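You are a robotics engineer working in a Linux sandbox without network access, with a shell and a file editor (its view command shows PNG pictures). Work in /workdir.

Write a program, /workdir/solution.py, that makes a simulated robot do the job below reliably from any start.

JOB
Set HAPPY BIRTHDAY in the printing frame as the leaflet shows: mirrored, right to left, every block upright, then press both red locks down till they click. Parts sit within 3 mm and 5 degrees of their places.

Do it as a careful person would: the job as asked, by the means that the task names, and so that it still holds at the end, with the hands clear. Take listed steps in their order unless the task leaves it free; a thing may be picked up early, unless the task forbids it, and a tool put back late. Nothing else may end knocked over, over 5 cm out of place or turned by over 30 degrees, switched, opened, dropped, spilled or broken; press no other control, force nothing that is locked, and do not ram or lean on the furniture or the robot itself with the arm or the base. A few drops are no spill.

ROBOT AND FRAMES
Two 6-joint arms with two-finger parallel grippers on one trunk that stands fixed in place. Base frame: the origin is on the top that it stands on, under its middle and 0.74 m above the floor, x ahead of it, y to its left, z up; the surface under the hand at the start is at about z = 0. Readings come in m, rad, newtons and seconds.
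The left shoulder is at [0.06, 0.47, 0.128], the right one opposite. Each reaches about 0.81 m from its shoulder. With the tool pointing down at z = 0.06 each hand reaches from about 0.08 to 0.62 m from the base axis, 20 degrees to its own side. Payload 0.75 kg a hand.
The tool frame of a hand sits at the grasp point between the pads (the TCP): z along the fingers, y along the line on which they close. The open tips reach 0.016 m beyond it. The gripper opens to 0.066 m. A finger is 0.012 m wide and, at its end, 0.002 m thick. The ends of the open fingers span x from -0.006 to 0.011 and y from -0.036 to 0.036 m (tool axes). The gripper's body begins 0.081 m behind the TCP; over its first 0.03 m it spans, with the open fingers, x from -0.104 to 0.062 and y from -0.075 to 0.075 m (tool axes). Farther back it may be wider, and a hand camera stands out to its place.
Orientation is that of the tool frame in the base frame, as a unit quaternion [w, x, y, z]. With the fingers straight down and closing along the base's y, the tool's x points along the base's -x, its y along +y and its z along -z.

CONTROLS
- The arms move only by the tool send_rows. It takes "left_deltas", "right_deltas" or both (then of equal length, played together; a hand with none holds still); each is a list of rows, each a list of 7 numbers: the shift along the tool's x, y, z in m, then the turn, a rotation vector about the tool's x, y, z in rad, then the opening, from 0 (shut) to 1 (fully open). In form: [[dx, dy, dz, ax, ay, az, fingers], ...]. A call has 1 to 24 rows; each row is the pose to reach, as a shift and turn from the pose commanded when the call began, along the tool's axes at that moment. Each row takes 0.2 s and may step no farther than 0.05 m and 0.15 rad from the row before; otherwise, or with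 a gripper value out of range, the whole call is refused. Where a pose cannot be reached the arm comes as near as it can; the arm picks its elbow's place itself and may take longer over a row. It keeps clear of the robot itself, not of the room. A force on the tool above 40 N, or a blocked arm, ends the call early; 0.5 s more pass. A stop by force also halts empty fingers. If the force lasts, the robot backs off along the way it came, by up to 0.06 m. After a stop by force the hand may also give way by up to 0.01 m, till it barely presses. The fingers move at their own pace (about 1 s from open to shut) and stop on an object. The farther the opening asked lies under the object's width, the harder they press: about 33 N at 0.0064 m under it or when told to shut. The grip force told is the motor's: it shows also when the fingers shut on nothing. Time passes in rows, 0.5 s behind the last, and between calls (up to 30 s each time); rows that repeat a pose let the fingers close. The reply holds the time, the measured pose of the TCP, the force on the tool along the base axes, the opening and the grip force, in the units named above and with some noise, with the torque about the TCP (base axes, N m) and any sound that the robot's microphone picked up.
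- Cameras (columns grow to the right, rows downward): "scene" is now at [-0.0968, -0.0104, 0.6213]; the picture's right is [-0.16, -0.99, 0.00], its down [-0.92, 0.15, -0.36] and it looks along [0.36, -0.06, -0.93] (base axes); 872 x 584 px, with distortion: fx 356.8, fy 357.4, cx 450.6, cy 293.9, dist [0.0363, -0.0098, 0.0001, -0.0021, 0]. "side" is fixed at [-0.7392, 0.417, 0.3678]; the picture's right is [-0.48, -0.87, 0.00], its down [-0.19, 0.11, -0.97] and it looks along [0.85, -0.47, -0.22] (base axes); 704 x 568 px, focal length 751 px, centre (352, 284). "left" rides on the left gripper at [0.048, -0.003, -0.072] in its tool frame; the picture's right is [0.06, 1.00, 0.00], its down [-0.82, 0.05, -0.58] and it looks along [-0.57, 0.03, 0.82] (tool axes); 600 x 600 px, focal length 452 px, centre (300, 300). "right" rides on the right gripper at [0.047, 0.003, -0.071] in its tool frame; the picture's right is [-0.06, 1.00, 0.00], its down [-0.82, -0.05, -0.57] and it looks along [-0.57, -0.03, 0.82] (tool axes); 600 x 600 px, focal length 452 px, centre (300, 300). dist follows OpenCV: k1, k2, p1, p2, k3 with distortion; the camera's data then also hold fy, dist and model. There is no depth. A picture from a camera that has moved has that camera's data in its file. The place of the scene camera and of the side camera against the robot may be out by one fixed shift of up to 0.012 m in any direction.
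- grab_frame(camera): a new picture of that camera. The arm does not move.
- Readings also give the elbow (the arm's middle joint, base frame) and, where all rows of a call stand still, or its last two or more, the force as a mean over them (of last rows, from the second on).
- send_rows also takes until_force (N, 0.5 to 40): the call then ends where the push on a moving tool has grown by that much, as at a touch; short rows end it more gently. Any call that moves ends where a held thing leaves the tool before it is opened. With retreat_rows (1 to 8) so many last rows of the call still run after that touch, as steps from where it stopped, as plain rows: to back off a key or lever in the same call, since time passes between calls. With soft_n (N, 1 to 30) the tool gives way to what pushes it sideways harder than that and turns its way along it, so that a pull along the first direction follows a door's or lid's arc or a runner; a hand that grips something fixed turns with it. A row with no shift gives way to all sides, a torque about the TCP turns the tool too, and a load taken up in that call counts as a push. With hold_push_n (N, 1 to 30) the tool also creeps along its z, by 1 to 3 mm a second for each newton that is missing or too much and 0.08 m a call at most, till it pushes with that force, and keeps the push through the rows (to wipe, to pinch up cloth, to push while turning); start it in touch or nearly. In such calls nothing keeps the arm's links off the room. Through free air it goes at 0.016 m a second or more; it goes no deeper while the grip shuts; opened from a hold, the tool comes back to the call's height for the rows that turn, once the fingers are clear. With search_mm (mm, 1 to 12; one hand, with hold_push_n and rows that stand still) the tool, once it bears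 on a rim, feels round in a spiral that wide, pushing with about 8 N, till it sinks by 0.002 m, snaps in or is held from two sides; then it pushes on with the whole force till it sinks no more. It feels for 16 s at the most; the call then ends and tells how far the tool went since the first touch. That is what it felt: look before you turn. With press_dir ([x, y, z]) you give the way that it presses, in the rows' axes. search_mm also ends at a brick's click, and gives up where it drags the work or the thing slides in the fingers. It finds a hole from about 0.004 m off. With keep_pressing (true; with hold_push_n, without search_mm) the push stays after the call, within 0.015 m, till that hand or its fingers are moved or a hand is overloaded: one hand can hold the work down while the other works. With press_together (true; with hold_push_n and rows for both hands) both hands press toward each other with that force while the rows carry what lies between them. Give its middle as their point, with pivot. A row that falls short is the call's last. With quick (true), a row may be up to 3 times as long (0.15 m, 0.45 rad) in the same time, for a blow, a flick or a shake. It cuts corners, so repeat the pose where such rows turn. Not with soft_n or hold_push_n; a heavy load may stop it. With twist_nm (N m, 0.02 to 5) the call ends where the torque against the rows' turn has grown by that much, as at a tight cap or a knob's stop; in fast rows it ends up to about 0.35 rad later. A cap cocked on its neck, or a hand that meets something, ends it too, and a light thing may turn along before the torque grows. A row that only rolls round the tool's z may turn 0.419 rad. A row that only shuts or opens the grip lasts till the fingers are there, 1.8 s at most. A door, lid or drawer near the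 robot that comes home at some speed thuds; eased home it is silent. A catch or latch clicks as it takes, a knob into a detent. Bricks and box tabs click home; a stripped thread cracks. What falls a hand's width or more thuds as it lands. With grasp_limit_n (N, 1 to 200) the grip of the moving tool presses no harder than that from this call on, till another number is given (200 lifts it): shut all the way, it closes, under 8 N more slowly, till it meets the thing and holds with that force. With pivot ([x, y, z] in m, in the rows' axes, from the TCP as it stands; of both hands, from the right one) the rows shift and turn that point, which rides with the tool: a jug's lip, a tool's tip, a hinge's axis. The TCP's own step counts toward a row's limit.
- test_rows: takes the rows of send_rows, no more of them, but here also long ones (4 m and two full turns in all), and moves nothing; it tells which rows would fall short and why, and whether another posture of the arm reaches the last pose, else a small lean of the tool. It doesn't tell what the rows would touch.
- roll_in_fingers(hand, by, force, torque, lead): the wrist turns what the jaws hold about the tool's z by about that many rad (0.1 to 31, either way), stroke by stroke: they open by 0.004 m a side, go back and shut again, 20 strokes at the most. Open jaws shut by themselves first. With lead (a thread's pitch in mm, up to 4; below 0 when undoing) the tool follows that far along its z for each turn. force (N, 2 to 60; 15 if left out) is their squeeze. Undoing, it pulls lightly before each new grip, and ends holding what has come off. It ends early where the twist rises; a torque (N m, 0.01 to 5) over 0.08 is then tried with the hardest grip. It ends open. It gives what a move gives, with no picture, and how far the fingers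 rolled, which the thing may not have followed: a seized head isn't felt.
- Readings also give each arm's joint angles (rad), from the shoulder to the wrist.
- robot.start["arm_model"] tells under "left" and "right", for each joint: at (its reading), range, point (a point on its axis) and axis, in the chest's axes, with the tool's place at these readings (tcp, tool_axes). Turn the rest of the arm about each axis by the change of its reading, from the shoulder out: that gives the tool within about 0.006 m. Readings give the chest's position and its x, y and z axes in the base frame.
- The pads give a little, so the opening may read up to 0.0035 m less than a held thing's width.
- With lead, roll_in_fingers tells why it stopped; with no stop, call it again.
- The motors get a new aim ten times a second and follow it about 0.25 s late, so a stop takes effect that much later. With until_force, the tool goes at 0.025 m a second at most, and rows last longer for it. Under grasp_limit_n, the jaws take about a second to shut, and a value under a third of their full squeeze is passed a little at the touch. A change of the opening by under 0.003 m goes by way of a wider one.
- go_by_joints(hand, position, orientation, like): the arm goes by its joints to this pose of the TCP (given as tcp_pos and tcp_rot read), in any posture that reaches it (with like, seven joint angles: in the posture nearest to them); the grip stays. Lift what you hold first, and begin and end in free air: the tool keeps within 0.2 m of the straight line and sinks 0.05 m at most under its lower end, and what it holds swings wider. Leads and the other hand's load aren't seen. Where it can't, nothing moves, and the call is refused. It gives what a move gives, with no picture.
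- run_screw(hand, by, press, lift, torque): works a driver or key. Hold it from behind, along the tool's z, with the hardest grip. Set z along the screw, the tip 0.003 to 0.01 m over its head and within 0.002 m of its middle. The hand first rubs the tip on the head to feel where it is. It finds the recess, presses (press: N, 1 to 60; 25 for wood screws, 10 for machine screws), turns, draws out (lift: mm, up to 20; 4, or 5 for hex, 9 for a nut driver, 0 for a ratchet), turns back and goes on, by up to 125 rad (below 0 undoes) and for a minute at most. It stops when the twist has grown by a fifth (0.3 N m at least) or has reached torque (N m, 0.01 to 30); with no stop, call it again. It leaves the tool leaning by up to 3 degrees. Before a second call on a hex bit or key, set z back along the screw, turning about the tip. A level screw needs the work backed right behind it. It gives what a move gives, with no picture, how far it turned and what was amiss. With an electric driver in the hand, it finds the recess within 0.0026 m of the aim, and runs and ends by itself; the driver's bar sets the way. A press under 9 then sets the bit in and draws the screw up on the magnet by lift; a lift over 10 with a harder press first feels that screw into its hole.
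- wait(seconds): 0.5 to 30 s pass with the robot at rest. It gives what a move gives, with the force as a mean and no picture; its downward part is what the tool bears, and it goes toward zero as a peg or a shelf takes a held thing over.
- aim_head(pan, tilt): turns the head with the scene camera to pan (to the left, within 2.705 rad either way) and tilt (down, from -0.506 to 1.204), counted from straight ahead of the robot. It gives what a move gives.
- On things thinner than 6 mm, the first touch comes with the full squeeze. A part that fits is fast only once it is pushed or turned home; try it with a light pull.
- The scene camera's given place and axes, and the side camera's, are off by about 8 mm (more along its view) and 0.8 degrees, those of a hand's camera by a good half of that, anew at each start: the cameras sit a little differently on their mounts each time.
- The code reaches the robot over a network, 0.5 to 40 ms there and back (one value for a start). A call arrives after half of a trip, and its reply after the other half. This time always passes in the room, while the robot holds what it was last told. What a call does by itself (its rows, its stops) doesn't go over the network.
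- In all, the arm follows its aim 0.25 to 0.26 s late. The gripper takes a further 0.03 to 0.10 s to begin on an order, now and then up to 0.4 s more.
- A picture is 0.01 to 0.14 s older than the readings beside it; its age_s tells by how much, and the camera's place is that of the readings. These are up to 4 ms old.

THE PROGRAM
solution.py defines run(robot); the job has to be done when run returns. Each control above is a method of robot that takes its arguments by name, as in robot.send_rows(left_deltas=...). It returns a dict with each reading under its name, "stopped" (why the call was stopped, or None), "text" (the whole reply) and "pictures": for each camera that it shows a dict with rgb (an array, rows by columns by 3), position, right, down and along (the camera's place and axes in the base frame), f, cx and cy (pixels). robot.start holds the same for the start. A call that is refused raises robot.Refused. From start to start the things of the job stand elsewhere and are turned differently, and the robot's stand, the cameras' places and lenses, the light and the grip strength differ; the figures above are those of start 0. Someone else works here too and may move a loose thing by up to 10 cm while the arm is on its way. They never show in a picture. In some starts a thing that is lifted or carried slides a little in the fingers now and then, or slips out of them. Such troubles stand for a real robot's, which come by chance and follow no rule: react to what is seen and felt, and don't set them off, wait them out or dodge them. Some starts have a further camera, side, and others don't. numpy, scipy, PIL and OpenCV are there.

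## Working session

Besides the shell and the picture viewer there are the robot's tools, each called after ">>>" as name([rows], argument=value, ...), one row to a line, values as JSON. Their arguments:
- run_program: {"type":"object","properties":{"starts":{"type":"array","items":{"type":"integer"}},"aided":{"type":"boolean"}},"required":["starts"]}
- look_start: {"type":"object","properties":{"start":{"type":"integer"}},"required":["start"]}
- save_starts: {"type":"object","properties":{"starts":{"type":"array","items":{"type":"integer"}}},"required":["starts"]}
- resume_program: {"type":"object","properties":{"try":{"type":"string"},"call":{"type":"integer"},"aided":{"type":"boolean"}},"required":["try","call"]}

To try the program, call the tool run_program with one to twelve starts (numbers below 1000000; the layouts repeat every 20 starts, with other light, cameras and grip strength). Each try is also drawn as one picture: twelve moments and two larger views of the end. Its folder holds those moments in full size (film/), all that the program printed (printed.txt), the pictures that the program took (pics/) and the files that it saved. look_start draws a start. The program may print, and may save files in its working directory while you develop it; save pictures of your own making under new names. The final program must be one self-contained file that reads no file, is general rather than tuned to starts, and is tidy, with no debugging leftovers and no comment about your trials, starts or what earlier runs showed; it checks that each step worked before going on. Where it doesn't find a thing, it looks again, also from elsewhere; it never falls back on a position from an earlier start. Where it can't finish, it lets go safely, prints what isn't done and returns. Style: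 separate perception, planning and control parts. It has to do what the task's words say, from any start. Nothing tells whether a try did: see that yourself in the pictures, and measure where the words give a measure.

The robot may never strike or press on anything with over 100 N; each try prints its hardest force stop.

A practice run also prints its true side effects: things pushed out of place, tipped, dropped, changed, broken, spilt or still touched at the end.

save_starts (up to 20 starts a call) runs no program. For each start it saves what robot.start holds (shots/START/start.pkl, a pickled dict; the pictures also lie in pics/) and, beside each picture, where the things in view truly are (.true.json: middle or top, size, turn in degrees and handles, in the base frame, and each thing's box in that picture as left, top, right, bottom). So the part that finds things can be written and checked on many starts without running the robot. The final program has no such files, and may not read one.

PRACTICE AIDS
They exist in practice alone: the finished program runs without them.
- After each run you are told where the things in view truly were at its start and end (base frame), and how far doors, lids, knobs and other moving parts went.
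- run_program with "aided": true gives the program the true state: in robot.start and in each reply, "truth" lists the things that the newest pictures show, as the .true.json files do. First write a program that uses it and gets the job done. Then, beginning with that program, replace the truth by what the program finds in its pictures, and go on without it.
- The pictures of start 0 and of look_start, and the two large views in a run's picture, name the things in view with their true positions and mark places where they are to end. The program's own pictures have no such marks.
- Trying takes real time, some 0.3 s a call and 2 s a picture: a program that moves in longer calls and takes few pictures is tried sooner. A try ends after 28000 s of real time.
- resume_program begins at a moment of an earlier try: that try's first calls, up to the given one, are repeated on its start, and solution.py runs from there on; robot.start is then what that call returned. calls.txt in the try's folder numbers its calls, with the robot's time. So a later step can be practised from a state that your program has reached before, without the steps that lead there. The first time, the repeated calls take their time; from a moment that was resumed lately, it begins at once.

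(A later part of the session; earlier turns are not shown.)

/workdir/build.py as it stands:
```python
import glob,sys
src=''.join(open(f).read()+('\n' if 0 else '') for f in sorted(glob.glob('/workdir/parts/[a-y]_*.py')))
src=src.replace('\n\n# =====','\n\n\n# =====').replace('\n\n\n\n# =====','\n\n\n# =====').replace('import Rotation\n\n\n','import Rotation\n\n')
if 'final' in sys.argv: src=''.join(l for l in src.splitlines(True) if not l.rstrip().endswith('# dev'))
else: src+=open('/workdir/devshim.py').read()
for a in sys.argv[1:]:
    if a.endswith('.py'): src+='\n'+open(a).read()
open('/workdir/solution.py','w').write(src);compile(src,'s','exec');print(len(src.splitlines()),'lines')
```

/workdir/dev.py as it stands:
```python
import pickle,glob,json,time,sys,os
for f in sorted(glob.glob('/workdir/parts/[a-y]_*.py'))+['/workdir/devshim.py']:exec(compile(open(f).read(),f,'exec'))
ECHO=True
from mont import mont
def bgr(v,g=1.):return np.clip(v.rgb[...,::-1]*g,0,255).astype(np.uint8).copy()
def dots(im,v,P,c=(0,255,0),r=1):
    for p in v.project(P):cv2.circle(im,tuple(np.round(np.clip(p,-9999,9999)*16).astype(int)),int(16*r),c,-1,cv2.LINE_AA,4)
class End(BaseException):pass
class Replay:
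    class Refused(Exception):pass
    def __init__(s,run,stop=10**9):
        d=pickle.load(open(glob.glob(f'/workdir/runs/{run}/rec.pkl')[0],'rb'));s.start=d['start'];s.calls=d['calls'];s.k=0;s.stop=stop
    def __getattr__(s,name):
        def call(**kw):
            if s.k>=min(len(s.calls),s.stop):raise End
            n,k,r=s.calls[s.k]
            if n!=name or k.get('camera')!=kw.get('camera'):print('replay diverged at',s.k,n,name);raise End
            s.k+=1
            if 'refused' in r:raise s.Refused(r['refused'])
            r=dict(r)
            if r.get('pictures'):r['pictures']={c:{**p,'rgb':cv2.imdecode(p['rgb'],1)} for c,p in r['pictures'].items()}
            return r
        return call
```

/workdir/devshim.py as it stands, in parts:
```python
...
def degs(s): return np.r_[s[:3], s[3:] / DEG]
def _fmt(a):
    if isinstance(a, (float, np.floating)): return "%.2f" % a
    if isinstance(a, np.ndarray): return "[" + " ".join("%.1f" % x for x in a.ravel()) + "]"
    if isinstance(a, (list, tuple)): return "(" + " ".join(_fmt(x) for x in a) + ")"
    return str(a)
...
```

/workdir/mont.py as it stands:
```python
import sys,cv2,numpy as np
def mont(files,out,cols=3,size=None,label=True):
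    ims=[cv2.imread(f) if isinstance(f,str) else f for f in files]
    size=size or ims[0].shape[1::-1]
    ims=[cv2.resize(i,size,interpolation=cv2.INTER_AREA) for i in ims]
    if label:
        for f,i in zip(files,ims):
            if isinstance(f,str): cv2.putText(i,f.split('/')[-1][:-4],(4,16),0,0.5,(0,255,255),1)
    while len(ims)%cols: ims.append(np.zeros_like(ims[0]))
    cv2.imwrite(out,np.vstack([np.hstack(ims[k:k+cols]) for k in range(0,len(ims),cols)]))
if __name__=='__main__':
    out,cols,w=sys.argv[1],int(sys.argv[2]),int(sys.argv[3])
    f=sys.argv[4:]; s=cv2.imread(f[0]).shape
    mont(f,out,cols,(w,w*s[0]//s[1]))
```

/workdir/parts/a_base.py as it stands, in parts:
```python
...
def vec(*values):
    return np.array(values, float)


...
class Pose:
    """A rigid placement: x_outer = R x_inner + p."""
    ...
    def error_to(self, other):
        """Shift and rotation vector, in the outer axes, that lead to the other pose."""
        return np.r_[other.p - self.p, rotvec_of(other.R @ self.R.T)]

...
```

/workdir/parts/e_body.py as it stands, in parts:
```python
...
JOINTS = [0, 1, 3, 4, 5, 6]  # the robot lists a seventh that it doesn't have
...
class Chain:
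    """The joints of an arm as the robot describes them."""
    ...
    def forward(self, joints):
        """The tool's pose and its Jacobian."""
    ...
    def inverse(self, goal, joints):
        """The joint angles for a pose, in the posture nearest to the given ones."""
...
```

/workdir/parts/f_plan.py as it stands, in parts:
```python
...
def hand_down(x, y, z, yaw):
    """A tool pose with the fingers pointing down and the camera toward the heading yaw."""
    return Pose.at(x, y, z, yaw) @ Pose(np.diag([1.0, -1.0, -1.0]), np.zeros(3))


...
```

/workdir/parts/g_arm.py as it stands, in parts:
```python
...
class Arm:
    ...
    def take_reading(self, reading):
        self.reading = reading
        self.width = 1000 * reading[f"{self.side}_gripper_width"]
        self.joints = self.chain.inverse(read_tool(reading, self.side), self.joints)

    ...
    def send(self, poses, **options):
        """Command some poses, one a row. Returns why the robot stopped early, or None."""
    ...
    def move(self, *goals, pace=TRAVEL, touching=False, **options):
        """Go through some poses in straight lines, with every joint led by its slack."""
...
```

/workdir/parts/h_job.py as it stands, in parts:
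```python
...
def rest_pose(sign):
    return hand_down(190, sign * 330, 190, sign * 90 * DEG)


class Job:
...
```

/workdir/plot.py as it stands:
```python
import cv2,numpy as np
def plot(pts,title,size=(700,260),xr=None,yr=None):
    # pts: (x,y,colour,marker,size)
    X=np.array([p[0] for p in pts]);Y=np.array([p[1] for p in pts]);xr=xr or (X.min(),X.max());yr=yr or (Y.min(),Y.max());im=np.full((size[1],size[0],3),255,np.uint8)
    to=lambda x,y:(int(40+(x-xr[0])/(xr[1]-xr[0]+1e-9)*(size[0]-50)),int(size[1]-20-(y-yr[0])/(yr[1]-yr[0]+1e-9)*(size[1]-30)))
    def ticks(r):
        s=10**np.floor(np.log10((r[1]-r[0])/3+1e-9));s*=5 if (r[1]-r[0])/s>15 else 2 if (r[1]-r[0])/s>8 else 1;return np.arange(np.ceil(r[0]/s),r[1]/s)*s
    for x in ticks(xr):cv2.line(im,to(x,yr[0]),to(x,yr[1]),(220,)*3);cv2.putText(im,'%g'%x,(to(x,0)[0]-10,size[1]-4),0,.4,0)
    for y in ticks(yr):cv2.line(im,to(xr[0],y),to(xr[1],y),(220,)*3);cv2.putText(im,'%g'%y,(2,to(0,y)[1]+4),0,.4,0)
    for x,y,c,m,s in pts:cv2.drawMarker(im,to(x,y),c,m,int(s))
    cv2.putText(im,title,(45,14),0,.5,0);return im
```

View /workdir/v/a.png

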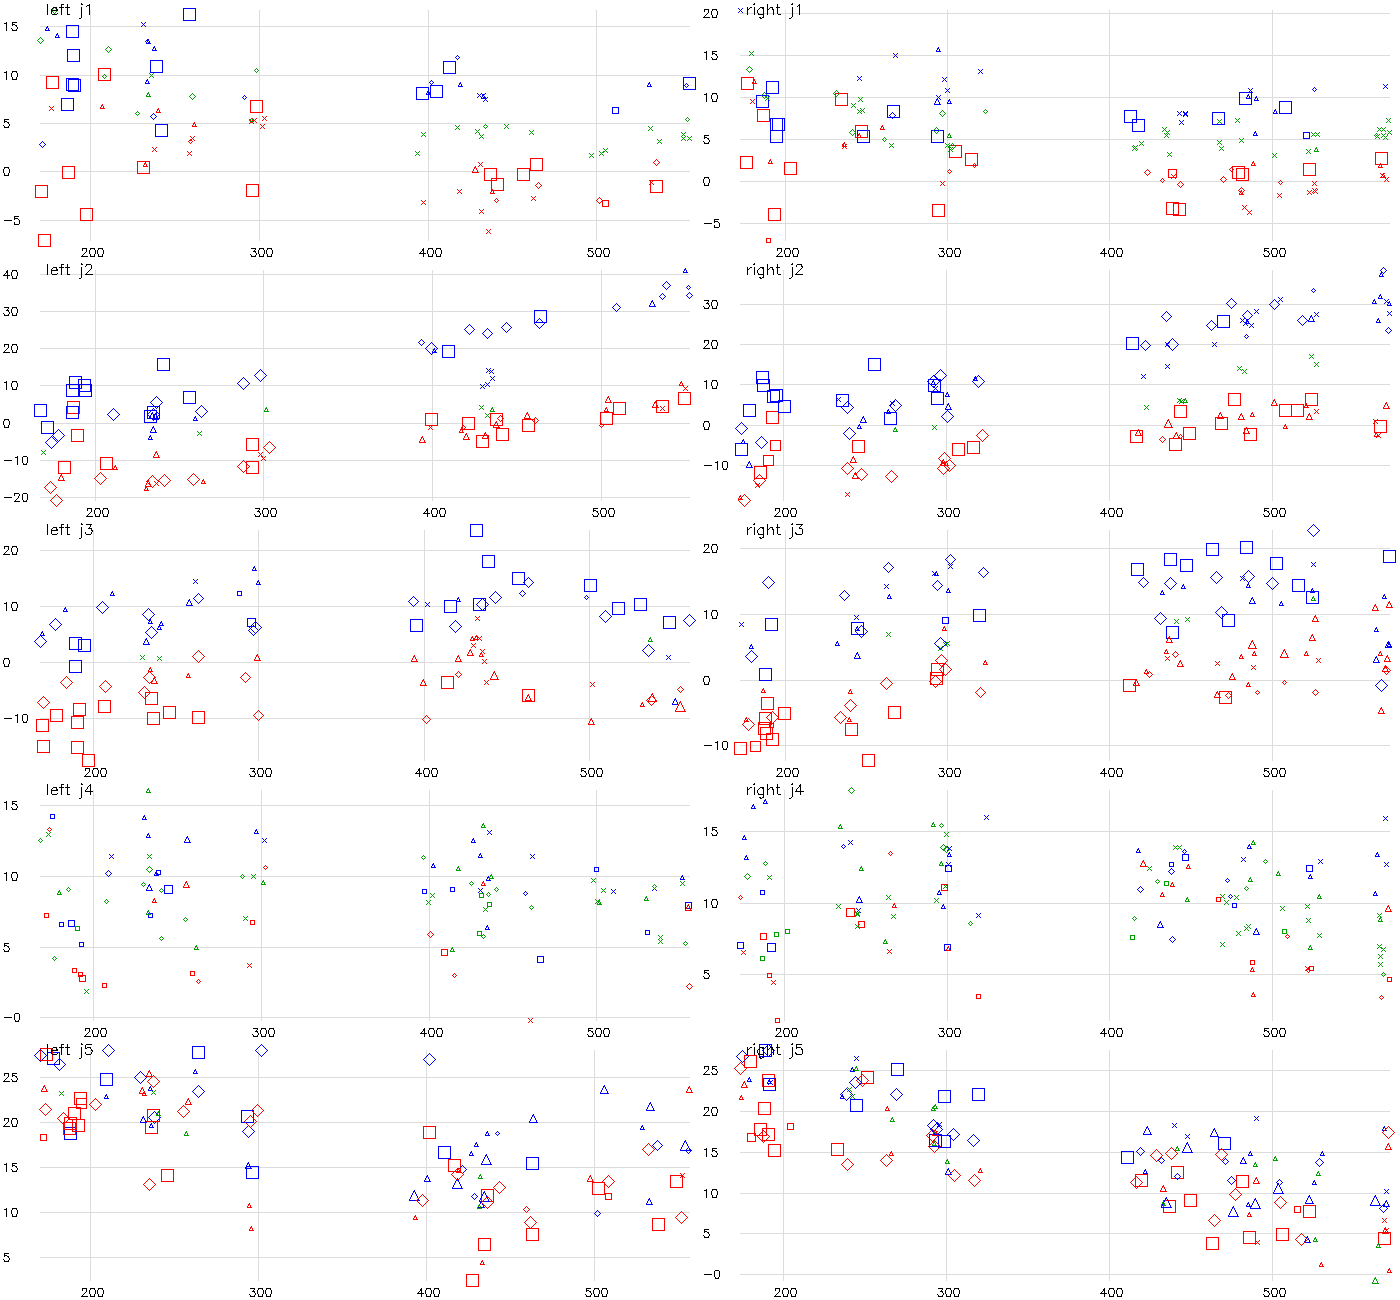

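```bash
cd /workdir; cat > t22.py <<'E'
exec(open('dev.py').read())
d=pickle.load(open(glob.glob(f'runs/{sys.argv[1]}/rec.pkl')[0],'rb'))
for side in('left','right'):
    C=Chain(d['start'],side);T=[t for t in d['trace'] if t['side']==side]
    Q=np.array([np.array(d['calls'][t['call']-1][2][side+'_joint angles'])[JOINTS] for t in T]);G=np.array([t['got'] for t in T])
    print(side,'ik-read',((G-Q)*1e3).mean(0),((G-Q)*1e3).std(0))
    E=np.array([degs(C.forward(q)[0].error_to(C.forward(g)[0])) for q,g in zip(Q,G)]);print(E.mean(0),E.std(0),np.diff(E,axis=0).std(0)/1.41)
    for t,q,e in zip(T,Q,E):
        if 377<=t['call']<=392 or 116<=t['call']<=124:print(t['call'],_fmt((t['command']-q)*1e3),_fmt((q-t['before'])*1e3),''.join('-0+'[int(x)+1] for x in t['directions']),_fmt(e[:3]),'tau',_fmt(10*C.forward(q)[1].T@np.r_[np.array(t['force'])/1000,t['moment']]))
# idle arm: noise of the readings
X=np.array([np.r_[r['left_tcp_pos'],r['left_tcp_rot']] for n,k,r in d['calls'][40:170] if n=='send_rows'])*1000;print(X.std(0),X[::10,:3].T)
print(d['calls'][380][2]['text'])
E
python3 t22.py 005_start0
```

```text
left ik-read [ 0.13  1.07 -0.92 -0.02 -0.14  0.45] [0.92 0.89 1.21 1.06 1.38 1.47]
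[ 0.03 -0.26 -0.13  0.   -0.    0.02] [0.26 0.25 0.3  0.07 0.06 0.06] [0.26 0.23 0.32 0.06 0.05 0.07]
right ik-read [-0.34 -1.17  2.    0.22 -0.97 -0.66] [0.97 0.92 1.69 1.03 1.32 1.49]
[-0.03 -0.33 -0.07  0.01  0.01  0.01] [0.3  0.27 0.32 0.06 0.05 0.07] [0.28 0.26 0.29 0.06 0.05 0.07]
116 [-6.9 -1.4 -2.5 -11.6 -10.4 3.1] [-2.7 12.5 29.4 -0.9 -45.7 -0.2] -++0-0 [0.0 -0.3 0.6] tau [1.7 -4.4 -1.9 0.3 0.7 0.1]
117 [-1.0 -4.4 -12.9 -8.1 -9.8 3.1] [6.2 9.8 -7.9 -8.7 10.7 1.9] ++--+0 [-0.7 -0.5 0.5] tau [0.2 2.3 11.2 -0.2 7.0 -0.2]
118 [-9.3 -25.6 0.2 -3.1 -15.1 1.1] [-3.2 -0.1 -1.4 2.1 -3.7 1.8] --++-0 [-0.6 -0.5 -0.4] tau [1.7 6.4 -3.7 0.4 -5.3 -0.0]
119 [-10.6 -26.3 0.6 -3.4 -11.2 1.1] [-0.8 0.5 -2.2 1.4 -4.8 0.9] --++-0 [-0.6 -0.5 -0.4] tau [2.8 1.1 -11.5 0.3 -8.9 -0.3]
120 [-10.5 -14.9 -13.2 -8.4 -5.6 1.1] [-1.2 1.6 -3.2 0.0 2.6 1.3] -0-0+0 [0.2 -0.3 0.1] tau [-3.7 1.7 -2.4 -2.0 -2.7 -0.3]
122 [-8.0 -3.8 2.8 -9.9 -17.1 -3.7] [-3.4 10.4 20.8 8.0 -35.3 -6.7] -+++-- [0.3 -0.3 -0.1] tau [2.5 -5.4 -3.1 0.6 0.3 0.1]
124 [-10.7 -23.4 2.0 -5.9 -14.4 -10.8] [-2.3 -19.3 31.5 4.2 -25.2 -3.2] --++-- [-0.2 -0.3 -0.4] tau [2.7 -5.2 -16.6 0.7 -9.8 -0.1]
377 [-3.8 -0.5 -16.4 -4.1 -5.2 1.0] [87.3 1324.6 -1822.2 1.6 516.3 110.3] ++-+++ [0.4 -0.4 -0.2] tau [-4.7 -0.5 11.7 -1.8 13.6 -0.7]
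379 [-5.7 -25.1 3.1 -3.8 -9.3 -7.5] [-1.9 -16.1 28.7 6.4 -27.3 -7.1] 0-++-- [0.1 -0.7 -0.4] tau [-4.0 -22.2 -25.8 -1.5 -15.6 0.3]
380 [-0.7 -28.6 1.8 -6.1 -7.1 -2.2] [0.3 -0.4 -0.5 0.4 1.2 0.0] +-+000 [0.3 -0.5 -0.3] tau [-2.9 -13.3 -20.9 -1.0 -15.8 -0.2]
381 [-0.1 -30.9 4.4 -6.1 -19.2 -5.2] [1.5 2.6 -23.9 0.4 17.5 3.3] +--0+0 [-0.5 -0.6 -0.5] tau [-2.9 12.3 13.3 -1.8 7.4 -0.5]
382 [-5.0 -32.7 1.1 -6.1 -12.0 -5.2] [-0.5 3.2 13.4 -0.3 -11.5 1.0] 0-+0-0 [-0.3 -0.1 -0.3] tau [-0.6 -7.2 -16.9 -0.2 -14.4 0.1]
383 [0.1 -34.9 0.1 -8.1 -10.1 -5.2] [-0.2 1.9 -13.5 1.3 4.2 1.7] +--0+0 [-0.4 -0.6 0.0] tau [-0.3 0.3 -12.7 0.1 -14.0 0.5]
384 [-4.9 -32.2 -6.9 -8.1 -7.7 -5.2] [-0.8 0.2 8.2 1.1 2.5 1.0] 0-+0+0 [-0.4 -0.2 -0.0] tau [-0.5 0.7 -15.2 -0.4 -16.9 0.1]
385 [-1.7 -2.8 10.4 -8.0 -12.1 -5.4] [1.7 1.1 9.9 -0.8 -37.8 1.7] +++0-0 [-0.4 -0.4 -0.6] tau [-4.2 -31.3 -18.1 -2.1 -1.7 -0.1]
386 [-12.4 0.4 3.5 -11.1 -1.5 -5.4] [-0.2 2.9 6.3 -1.2 -5.9 0.5] -++-00 [0.2 -0.7 -0.4] tau [1.4 -19.7 -16.2 0.4 -6.8 -0.1]
387 [-7.2 3.1 -3.7 -15.3 -0.2 -3.4] [1.1 2.0 -5.3 0.4 2.1 0.1] 0+--+0 [0.6 -0.7 -0.9] tau [7.1 -16.8 -14.8 2.8 -6.5 0.5]
388 [-7.2 -6.8 -7.3 -8.2 -6.6 -3.4] [1.5 10.3 9.3 -9.7 9.6 0.5] 0++-+0 [-0.0 -0.6 -0.2] tau [2.1 -2.3 5.0 0.5 6.6 -0.0]
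389 [-5.2 -35.7 -5.3 -11.0 -13.5 -3.4] [-1.0 1.8 -15.2 9.5 3.3 -0.6] 0--+-0 [-0.4 -0.7 -0.1] tau [-1.3 10.3 7.5 -0.5 2.0 0.4]
390 [-5.2 -38.2 -5.9 -12.3 -18.9 -3.4] [-0.9 3.6 -8.4 -5.6 7.3 0.2] 0----0 [-0.2 0.4 0.6] tau [-2.0 6.1 3.6 -0.3 0.2 0.4]
392 [-6.1 -10.0 9.4 -7.8 -19.6 -3.2] [-0.2 14.8 3.4 -1.1 -24.1 0.4] 0++0-0 [-0.4 -0.5 0.1] tau [2.5 -13.6 -4.0 0.7 3.5 0.2]
[0.08 0.05 0.06 0.   0.   0.   0.44] [[197.3 197.4 197.5 197.6 197.6 197.6 197.6 197.6 197.6 197.6]
 [331.1 331.1 331.1 331.1 331.2 331.2 331.2 331.2 331.2 331.2]
 [189.3 189.2 189.2 189.2 189.1 189.1 189.1 189.1 189.1 189.1]]
time: 513.6
left_tcp_pos: [0.195, 0.3347, 0.1942]
left_tcp_rot: [0.006, 0.714, 0.699, 0.016]
left_force: [-0.3, -0.6, 0.4]
left_moment: [0.03, -0.03, 0.02]
left_gripper_width: 0.0335
left_grasp_force: 0.1
left_joint angles: [0.82, -0.567, 0.0, 2.201, -0.033, 1.496, -0.77]
left_elbow: [-0.015, 0.551, 0.413]
right_tcp_pos: [0.1863, 0.0861, 0.0642]
right_tcp_rot: [-0.001, 0.708, -0.706, -0.012]
right_force: [-0.3, -4.0, -1.8]
right_moment: [0.04, -0.06, 0.05]
right_gripper_width: 0.0241
right_grasp_force: 19.2
right_joint angles: [1.34, 0.871, 0.0, 0.738, 0.019, 1.518, -0.234]
right_elbow: [0.121, -0.209, 0.2763]
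right joints allow a turn about the tool's z of: [3.142, -2.793]
chest position: [-0.0, 0.0003, 0.1281]
chest axes: [[1.0, 0.0, 0.0], [0.0, 1.0, 0.0], [0.0, 0.0, 1.0]]
head pan, tilt: [-0.164, 1.201]
```

```bash
cd /workdir; cat > x1.py <<'E'
def _run(robot):
    job=Job(robot);out=[]
    for arm in job.arms:
        here=arm.tool;arm.move(Pose(here.R, vec(200, arm.sign * max(330, abs(here.p[1])), max(here.p[2], 220))), rest_pose(arm.sign))
    for arm,p in zip(job.arms,((160,40,80),(188,83,80))):
        arm.move(hand_down(*p,arm.heading))
        q=arm.chain.inverse(arm.commanded,arm.joints)
        def go(q,tag,n=1):
            arm.send([arm.chain.forward(q)[0]]*n);out.append((arm.side,tag,q.copy(),arm.joints,np.array(arm.reading[arm.side+'_joint angles'])[JOINTS]))
        for k in range(4):go(q,'hold')
        for j,st in((3,2),(4,2),(0,1.5),(2,3),(1,4)):
            for s in [1]*9+[-1]*16+[1]*7:
                q[j]+=s*st/1000;go(q,j)
        arm.move(rest_pose(arm.sign))
    _pk.dump(out,open('x1.pkl','wb'))
E
python3 build.py x1.py
```

```text
1176 lines
```

>>> run_program(starts=[0], aided=true)

```text
start 0: the program ran to its end; ended at 277 s after 336 calls; force stops 0; side effects: none; picture: runs/006_start0/film.png
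truly, at the start (base frame, m): printing frame middle [0.161, 0.001, 0.009], turned -91.0 degrees; candle ornament block middle [0.12, -0.235, 0.02], turned -90.0 degrees; letter h block middle [0.18, -0.175, 0.02], turned -88.0 degrees; letter a block middle [0.175, 0.239, 0.02], turned -93.0 degrees; letter p block middle [0.06, -0.175, 0.02], turned -94.0 degrees; letter p block middle [0.06, -0.295, 0.02], turned -87.0 degrees; letter y block middle [0.24, -0.235, 0.02], turned -88.0 degrees; candle ornament block middle [0.115, 0.3, 0.02], turned -91.0 degrees; letter b block middle [0.055, 0.301, 0.02], turned -87.0 degrees; letter i block middle [0.115, 0.24, 0.02], turned -90.0 degrees; letter r block middle [0.12, -0.175, 0.02], turned -84.0 degrees; letter t block middle [0.114, 0.18, 0.02], turned -94.0 degrees; letter h block middle [0.18, -0.235, 0.02], turned -89.0 degrees; letter d block middle [0.175, 0.299, 0.02], turned -91.0 degrees; letter a block middle [0.06, -0.235, 0.02], turned -92.0 degrees; letter y block middle [0.055, 0.241, 0.02], turned -90.0 degrees
truly, at the end (base frame, m): printing frame middle [0.161, 0.001, 0.009], turned -91.0 degrees; candle ornament block middle [0.12, -0.235, 0.02], turned -90.0 degrees; letter h block middle [0.18, -0.175, 0.02], turned -88.0 degrees; letter a block middle [0.175, 0.239, 0.02], turned -93.0 degrees; letter p block middle [0.06, -0.175, 0.02], turned -94.0 degrees; letter p block middle [0.06, -0.295, 0.02], turned -87.0 degrees; letter y block middle [0.24, -0.235, 0.02], turned -88.0 degrees; candle ornament block middle [0.115, 0.3, 0.02], turned -91.0 degrees; letter b block middle [0.055, 0.301, 0.02], turned -87.0 degrees; letter i block middle [0.115, 0.24, 0.02], turned -90.0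 degrees; letter r block middle [0.12, -0.175, 0.02], turned -84.0 degrees; letter t block middle [0.114, 0.18, 0.02], turned -94.0 degrees; letter h block middle [0.18, -0.235, 0.02], turned -89.0 degrees; letter d block middle [0.175, 0.299, 0.02], turned -91.0 degrees; letter a block middle [0.06, -0.235, 0.02], turned -92.0 degrees; letter y block middle [0.055, 0.241, 0.02], turned -90.0 degrees
```

```bash
cd /workdir; cat > t23.py <<'E'
exec(open('dev.py').read())
from plot import plot
O=pickle.load(open(sorted(glob.glob('runs/*/x1.pkl'))[-1],'rb'));ims=[]
cols=[(255,0,0),(0,160,0),(0,0,255),(200,0,200),(0,160,200)]
for j in range(5):
  for side in('left','right'):
    R=[o for o in O if o[0]==side and o[1]==j];P=[]
    for i,(_,_,c,g,r) in enumerate(R):
        P.append((i,(c[j]-R[0][2][j])*1e3,(0,0,0),1,4))
        for k in range(5):P.append((i,(g[k]-R[0][3][k])*1e3,cols[k],4 if k==j else 0,7 if k==j else 4))
    ims.append(plot(P,f'{side} j{j+1}  (j1 blue j2 green j3 red j4 magenta j5 ochre)',(800,280)))
mont(ims,'v/a.png',2)
for o in O:
    if o[1]=='hold':print(_fmt((o[3]-o[2])*1e3),_fmt((o[4]-o[2])*1e3))
E
python3 t23.py
```

```text
[-0.3 -0.9 12.8 3.8 10.3 -0.4] [-1.5 -3.2 13.8 5.2 10.4 -0.5]
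[-0.3 -0.6 12.4 3.8 10.5 -0.3] [-0.5 -1.2 13.8 5.2 10.4 -0.5]
[-0.2 -0.3 11.9 3.8 10.6 -0.3] [-0.5 -1.2 13.8 5.2 10.4 -0.5]
[0.1 -0.1 11.4 3.8 11.0 -0.0] [-0.5 -1.2 13.8 5.2 10.4 -0.5]
[-2.2 5.4 14.1 9.0 7.2 -1.7] [-2.0 6.1 11.7 9.1 10.3 -0.7]
[-2.2 5.4 14.1 9.0 7.2 -1.7] [-2.0 6.1 9.7 9.1 10.3 -0.7]
[-2.0 5.9 13.1 9.0 7.6 -1.5] [-2.0 6.1 9.7 9.1 10.3 -0.7]
[-1.9 6.6 11.9 9.0 8.2 -1.4] [-2.0 8.1 9.7 9.1 10.3 -0.7]
```

View /workdir/v/a.png

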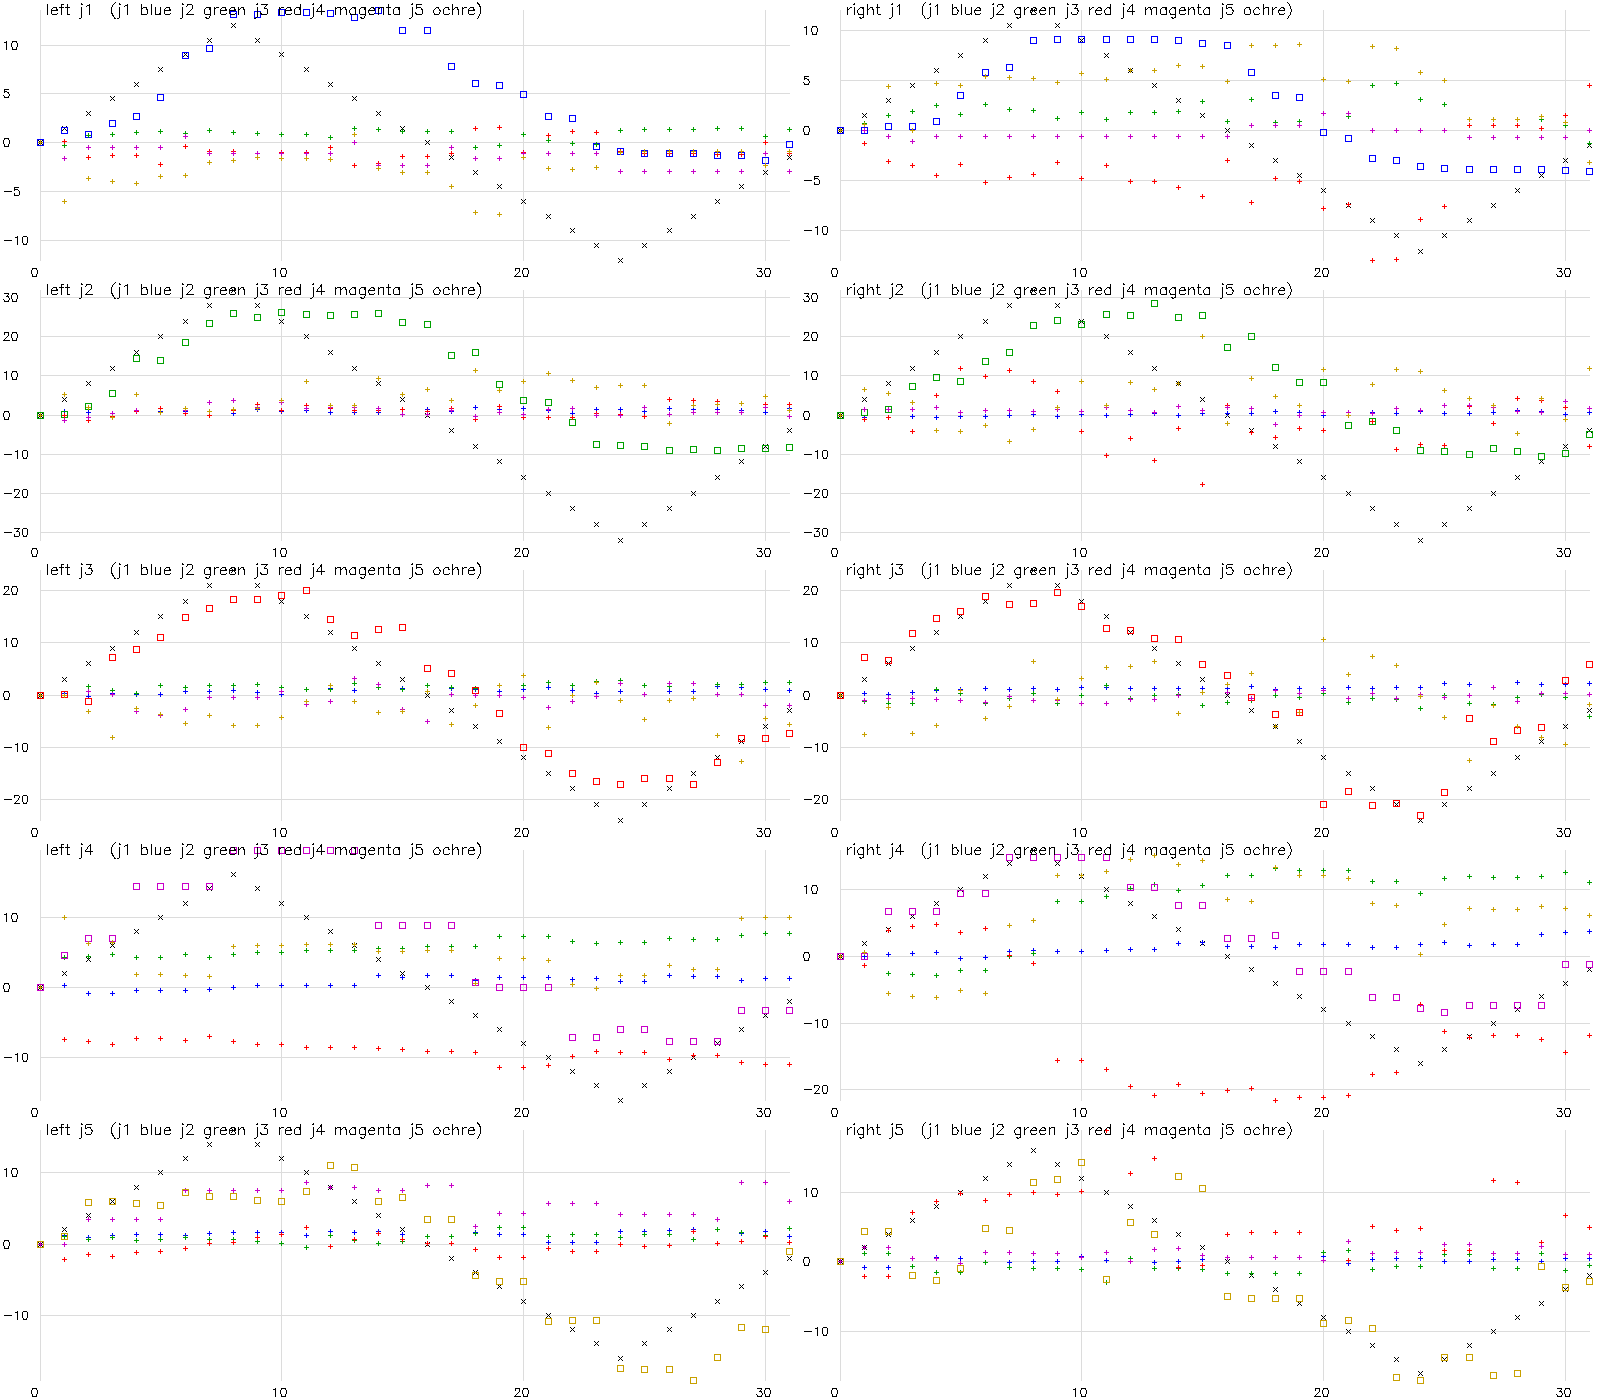

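```bash
cd /workdir; cat > x1.py <<'E'
def _run(robot):
    job=Job(robot);out=[]
    arm=job.arms[1]
    here=arm.tool;arm.move(Pose(here.R, vec(200, arm.sign * max(330, abs(here.p[1])), max(here.p[2], 220))), rest_pose(arm.sign))
    arm.move(hand_down(188,83,80,arm.heading))
    q=arm.chain.inverse(arm.commanded,arm.joints)
    def log(tag):out.append((arm.side,tag,q.copy(),arm.joints,arm.reading['time']))
    for tag,st,n in(('tiny',.02,1),('small',.3,1),('small3',.3,4),('mid',2,1),('mid3',2,4)):
        for s in [1,-1]*7:
            q[5]+=s*st/1000;q[0]+=s*st/1000;arm.send([arm.chain.forward(q)[0]]*n);log(tag)
    def gbj(tag):
        P=arm.chain.forward(q)[0];x,y,z,w=Rotation.from_matrix(P.R).as_quat()
        arm.take_reading(robot.go_by_joints(hand=arm.side,position=list(P.p/1000),orientation=[w,x,y,z]));arm.commanded=P;log(tag)
    for s in [1,-1]*7:q[0]+=s*.002;gbj('gbj')
    print(arm.reading['text'][:200])
    for j,st in((2,3),(0,1.5)):
        for s in [1]*9+[-1]*12:q[j]+=s*st/1000;gbj('gbj%d'%j)
    arm.move(rest_pose(arm.sign))
    _pk.dump(out,open('x1.pkl','wb'))
E
python3 build.py x1.py
```

```text
1180 lines
```

>>> run_program(starts=[0], aided=true)

```text
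start 0: the program ran to its end; ended at 128 s after 130 calls; force stops 0; side effects: none; picture: runs/007_start0/film.png
truly, at the start (base frame, m): printing frame middle [0.161, 0.001, 0.009], turned -91.0 degrees; candle ornament block middle [0.12, -0.235, 0.02], turned -90.0 degrees; letter h block middle [0.18, -0.175, 0.02], turned -88.0 degrees; letter a block middle [0.175, 0.239, 0.02], turned -93.0 degrees; letter p block middle [0.06, -0.175, 0.02], turned -94.0 degrees; letter p block middle [0.06, -0.295, 0.02], turned -87.0 degrees; letter y block middle [0.24, -0.235, 0.02], turned -88.0 degrees; candle ornament block middle [0.115, 0.3, 0.02], turned -91.0 degrees; letter b block middle [0.055, 0.301, 0.02], turned -87.0 degrees; letter i block middle [0.115, 0.24, 0.02], turned -90.0 degrees; letter r block middle [0.12, -0.175, 0.02], turned -84.0 degrees; letter t block middle [0.114, 0.18, 0.02], turned -94.0 degrees; letter h block middle [0.18, -0.235, 0.02], turned -89.0 degrees; letter d block middle [0.175, 0.299, 0.02], turned -91.0 degrees; letter a block middle [0.06, -0.235, 0.02], turned -92.0 degrees; letter y block middle [0.055, 0.241, 0.02], turned -90.0 degrees
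truly, at the end (base frame, m): printing frame middle [0.161, 0.001, 0.009], turned -91.0 degrees; candle ornament block middle [0.12, -0.235, 0.02], turned -90.0 degrees; letter h block middle [0.18, -0.175, 0.02], turned -88.0 degrees; letter a block middle [0.175, 0.239, 0.02], turned -93.0 degrees; letter p block middle [0.06, -0.175, 0.02], turned -94.0 degrees; letter p block middle [0.06, -0.295, 0.02], turned -87.0 degrees; letter y block middle [0.24, -0.235, 0.02], turned -88.0 degrees; candle ornament block middle [0.115, 0.3, 0.02], turned -91.0 degrees; letter b block middle [0.055, 0.301, 0.02], turned -87.0 degrees; letter i block middle [0.115, 0.24, 0.02], turned -90.0 degrees; letter r block middle [0.12, -0.175, 0.02], turned -84.0 degrees; letter t block middle [0.114, 0.18, 0.02], turned -94.0 degrees; letter h block middle [0.18, -0.235, 0.02], turned -89.0 degrees; letter d block middle [0.175, 0.299, 0.02], turned -91.0 degrees; letter a block middle [0.06, -0.235, 0.02], turned -92.0 degrees; letter y block middle [0.055, 0.241, 0.02], turned -90.0 degrees
time: 91.8
left_tcp_pos: [0.3955, 0.4708, 0.231]
left_tcp_rot: [-0.01, 0.001, 1.0, -0.001]
left_force: [-0.2, 0.2, -0.1]
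left_moment: [0.04, 0.01, 0.0]
left_gripper_width: 0.0661
left_grasp_force: 0.0
```

```bash
cd /workdir; cat > t23.py <<'E'
exec(open('dev.py').read())
O=pickle.load(open(sorted(glob.glob('runs/*/x1.pkl'))[-1],'rb'))
for tag in dict.fromkeys(o[1] for o in O):
    R=[o for o in O if o[1]==tag];G=np.array([o[3] for o in R])*1e3;print(tag,'dt %.1f'%np.diff([o[4] for o in R]).mean(),'step rms',np.sqrt((np.diff(G,axis=0)**2).mean(0)))
    if tag in('gbj2','gbj0'):j=int(tag[-1]);print(_fmt(np.array([o[2][j]-R[0][2][j] for o in R])*1e3));print(_fmt(G[:,j]-G[0,j]));print(_fmt((R[0][3]-R[0][2])*1e3))
E
python3 t23.py
```

```text
tiny dt 0.7 step rms [0.2  0.85 1.39 0.3  0.99 0.19]
small dt 0.7 step rms [0.15 0.69 1.19 0.3  1.   0.15]
small3 dt 1.3 step rms [0.23 0.83 1.95 0.42 1.35 0.76]
mid dt 0.7 step rms [0.14 1.09 2.09 0.5  1.75 0.15]
mid3 dt 1.3 step rms [0.34 1.   1.88 0.91 2.22 0.35]
gbj dt 0.7 step rms [0.31 0.76 1.38 1.02 1.43 0.31]
gbj2 dt 0.7 step rms [0.43 1.87 5.34 0.74 5.67 0.81]
[0.0 3.0 6.0 9.0 12.0 15.0 18.0 21.0 24.0 21.0 18.0 15.0 12.0 9.0 6.0 3.0 0.0 -3.0 -6.0 -9.0 -12.0]
[0.0 9.4 4.5 11.5 13.7 20.6 14.2 22.1 27.3 27.4 18.7 20.4 16.5 10.3 5.9 3.2 -2.4 -2.1 0.0 -5.0 -6.9]
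[1.6 17.1 7.5 1.4 -1.5 -0.7]
gbj0 dt 0.7 step rms [1.32 1.06 2.14 0.54 1.94 0.95]
[0.0 1.5 3.0 4.5 6.0 7.5 9.0 10.5 12.0 10.5 9.0 7.5 6.0 4.5 3.0 1.5 0.0 -1.5 -3.0 -4.5 -6.0]
[0.0 0.0 0.0 0.0 0.5 3.0 3.5 5.8 6.8 7.7 7.7 7.7 7.7 7.2 7.4 7.0 4.0 3.8 1.1 1.1 -1.0]
[-1.0 17.6 3.2 2.6 8.8 1.1]
```

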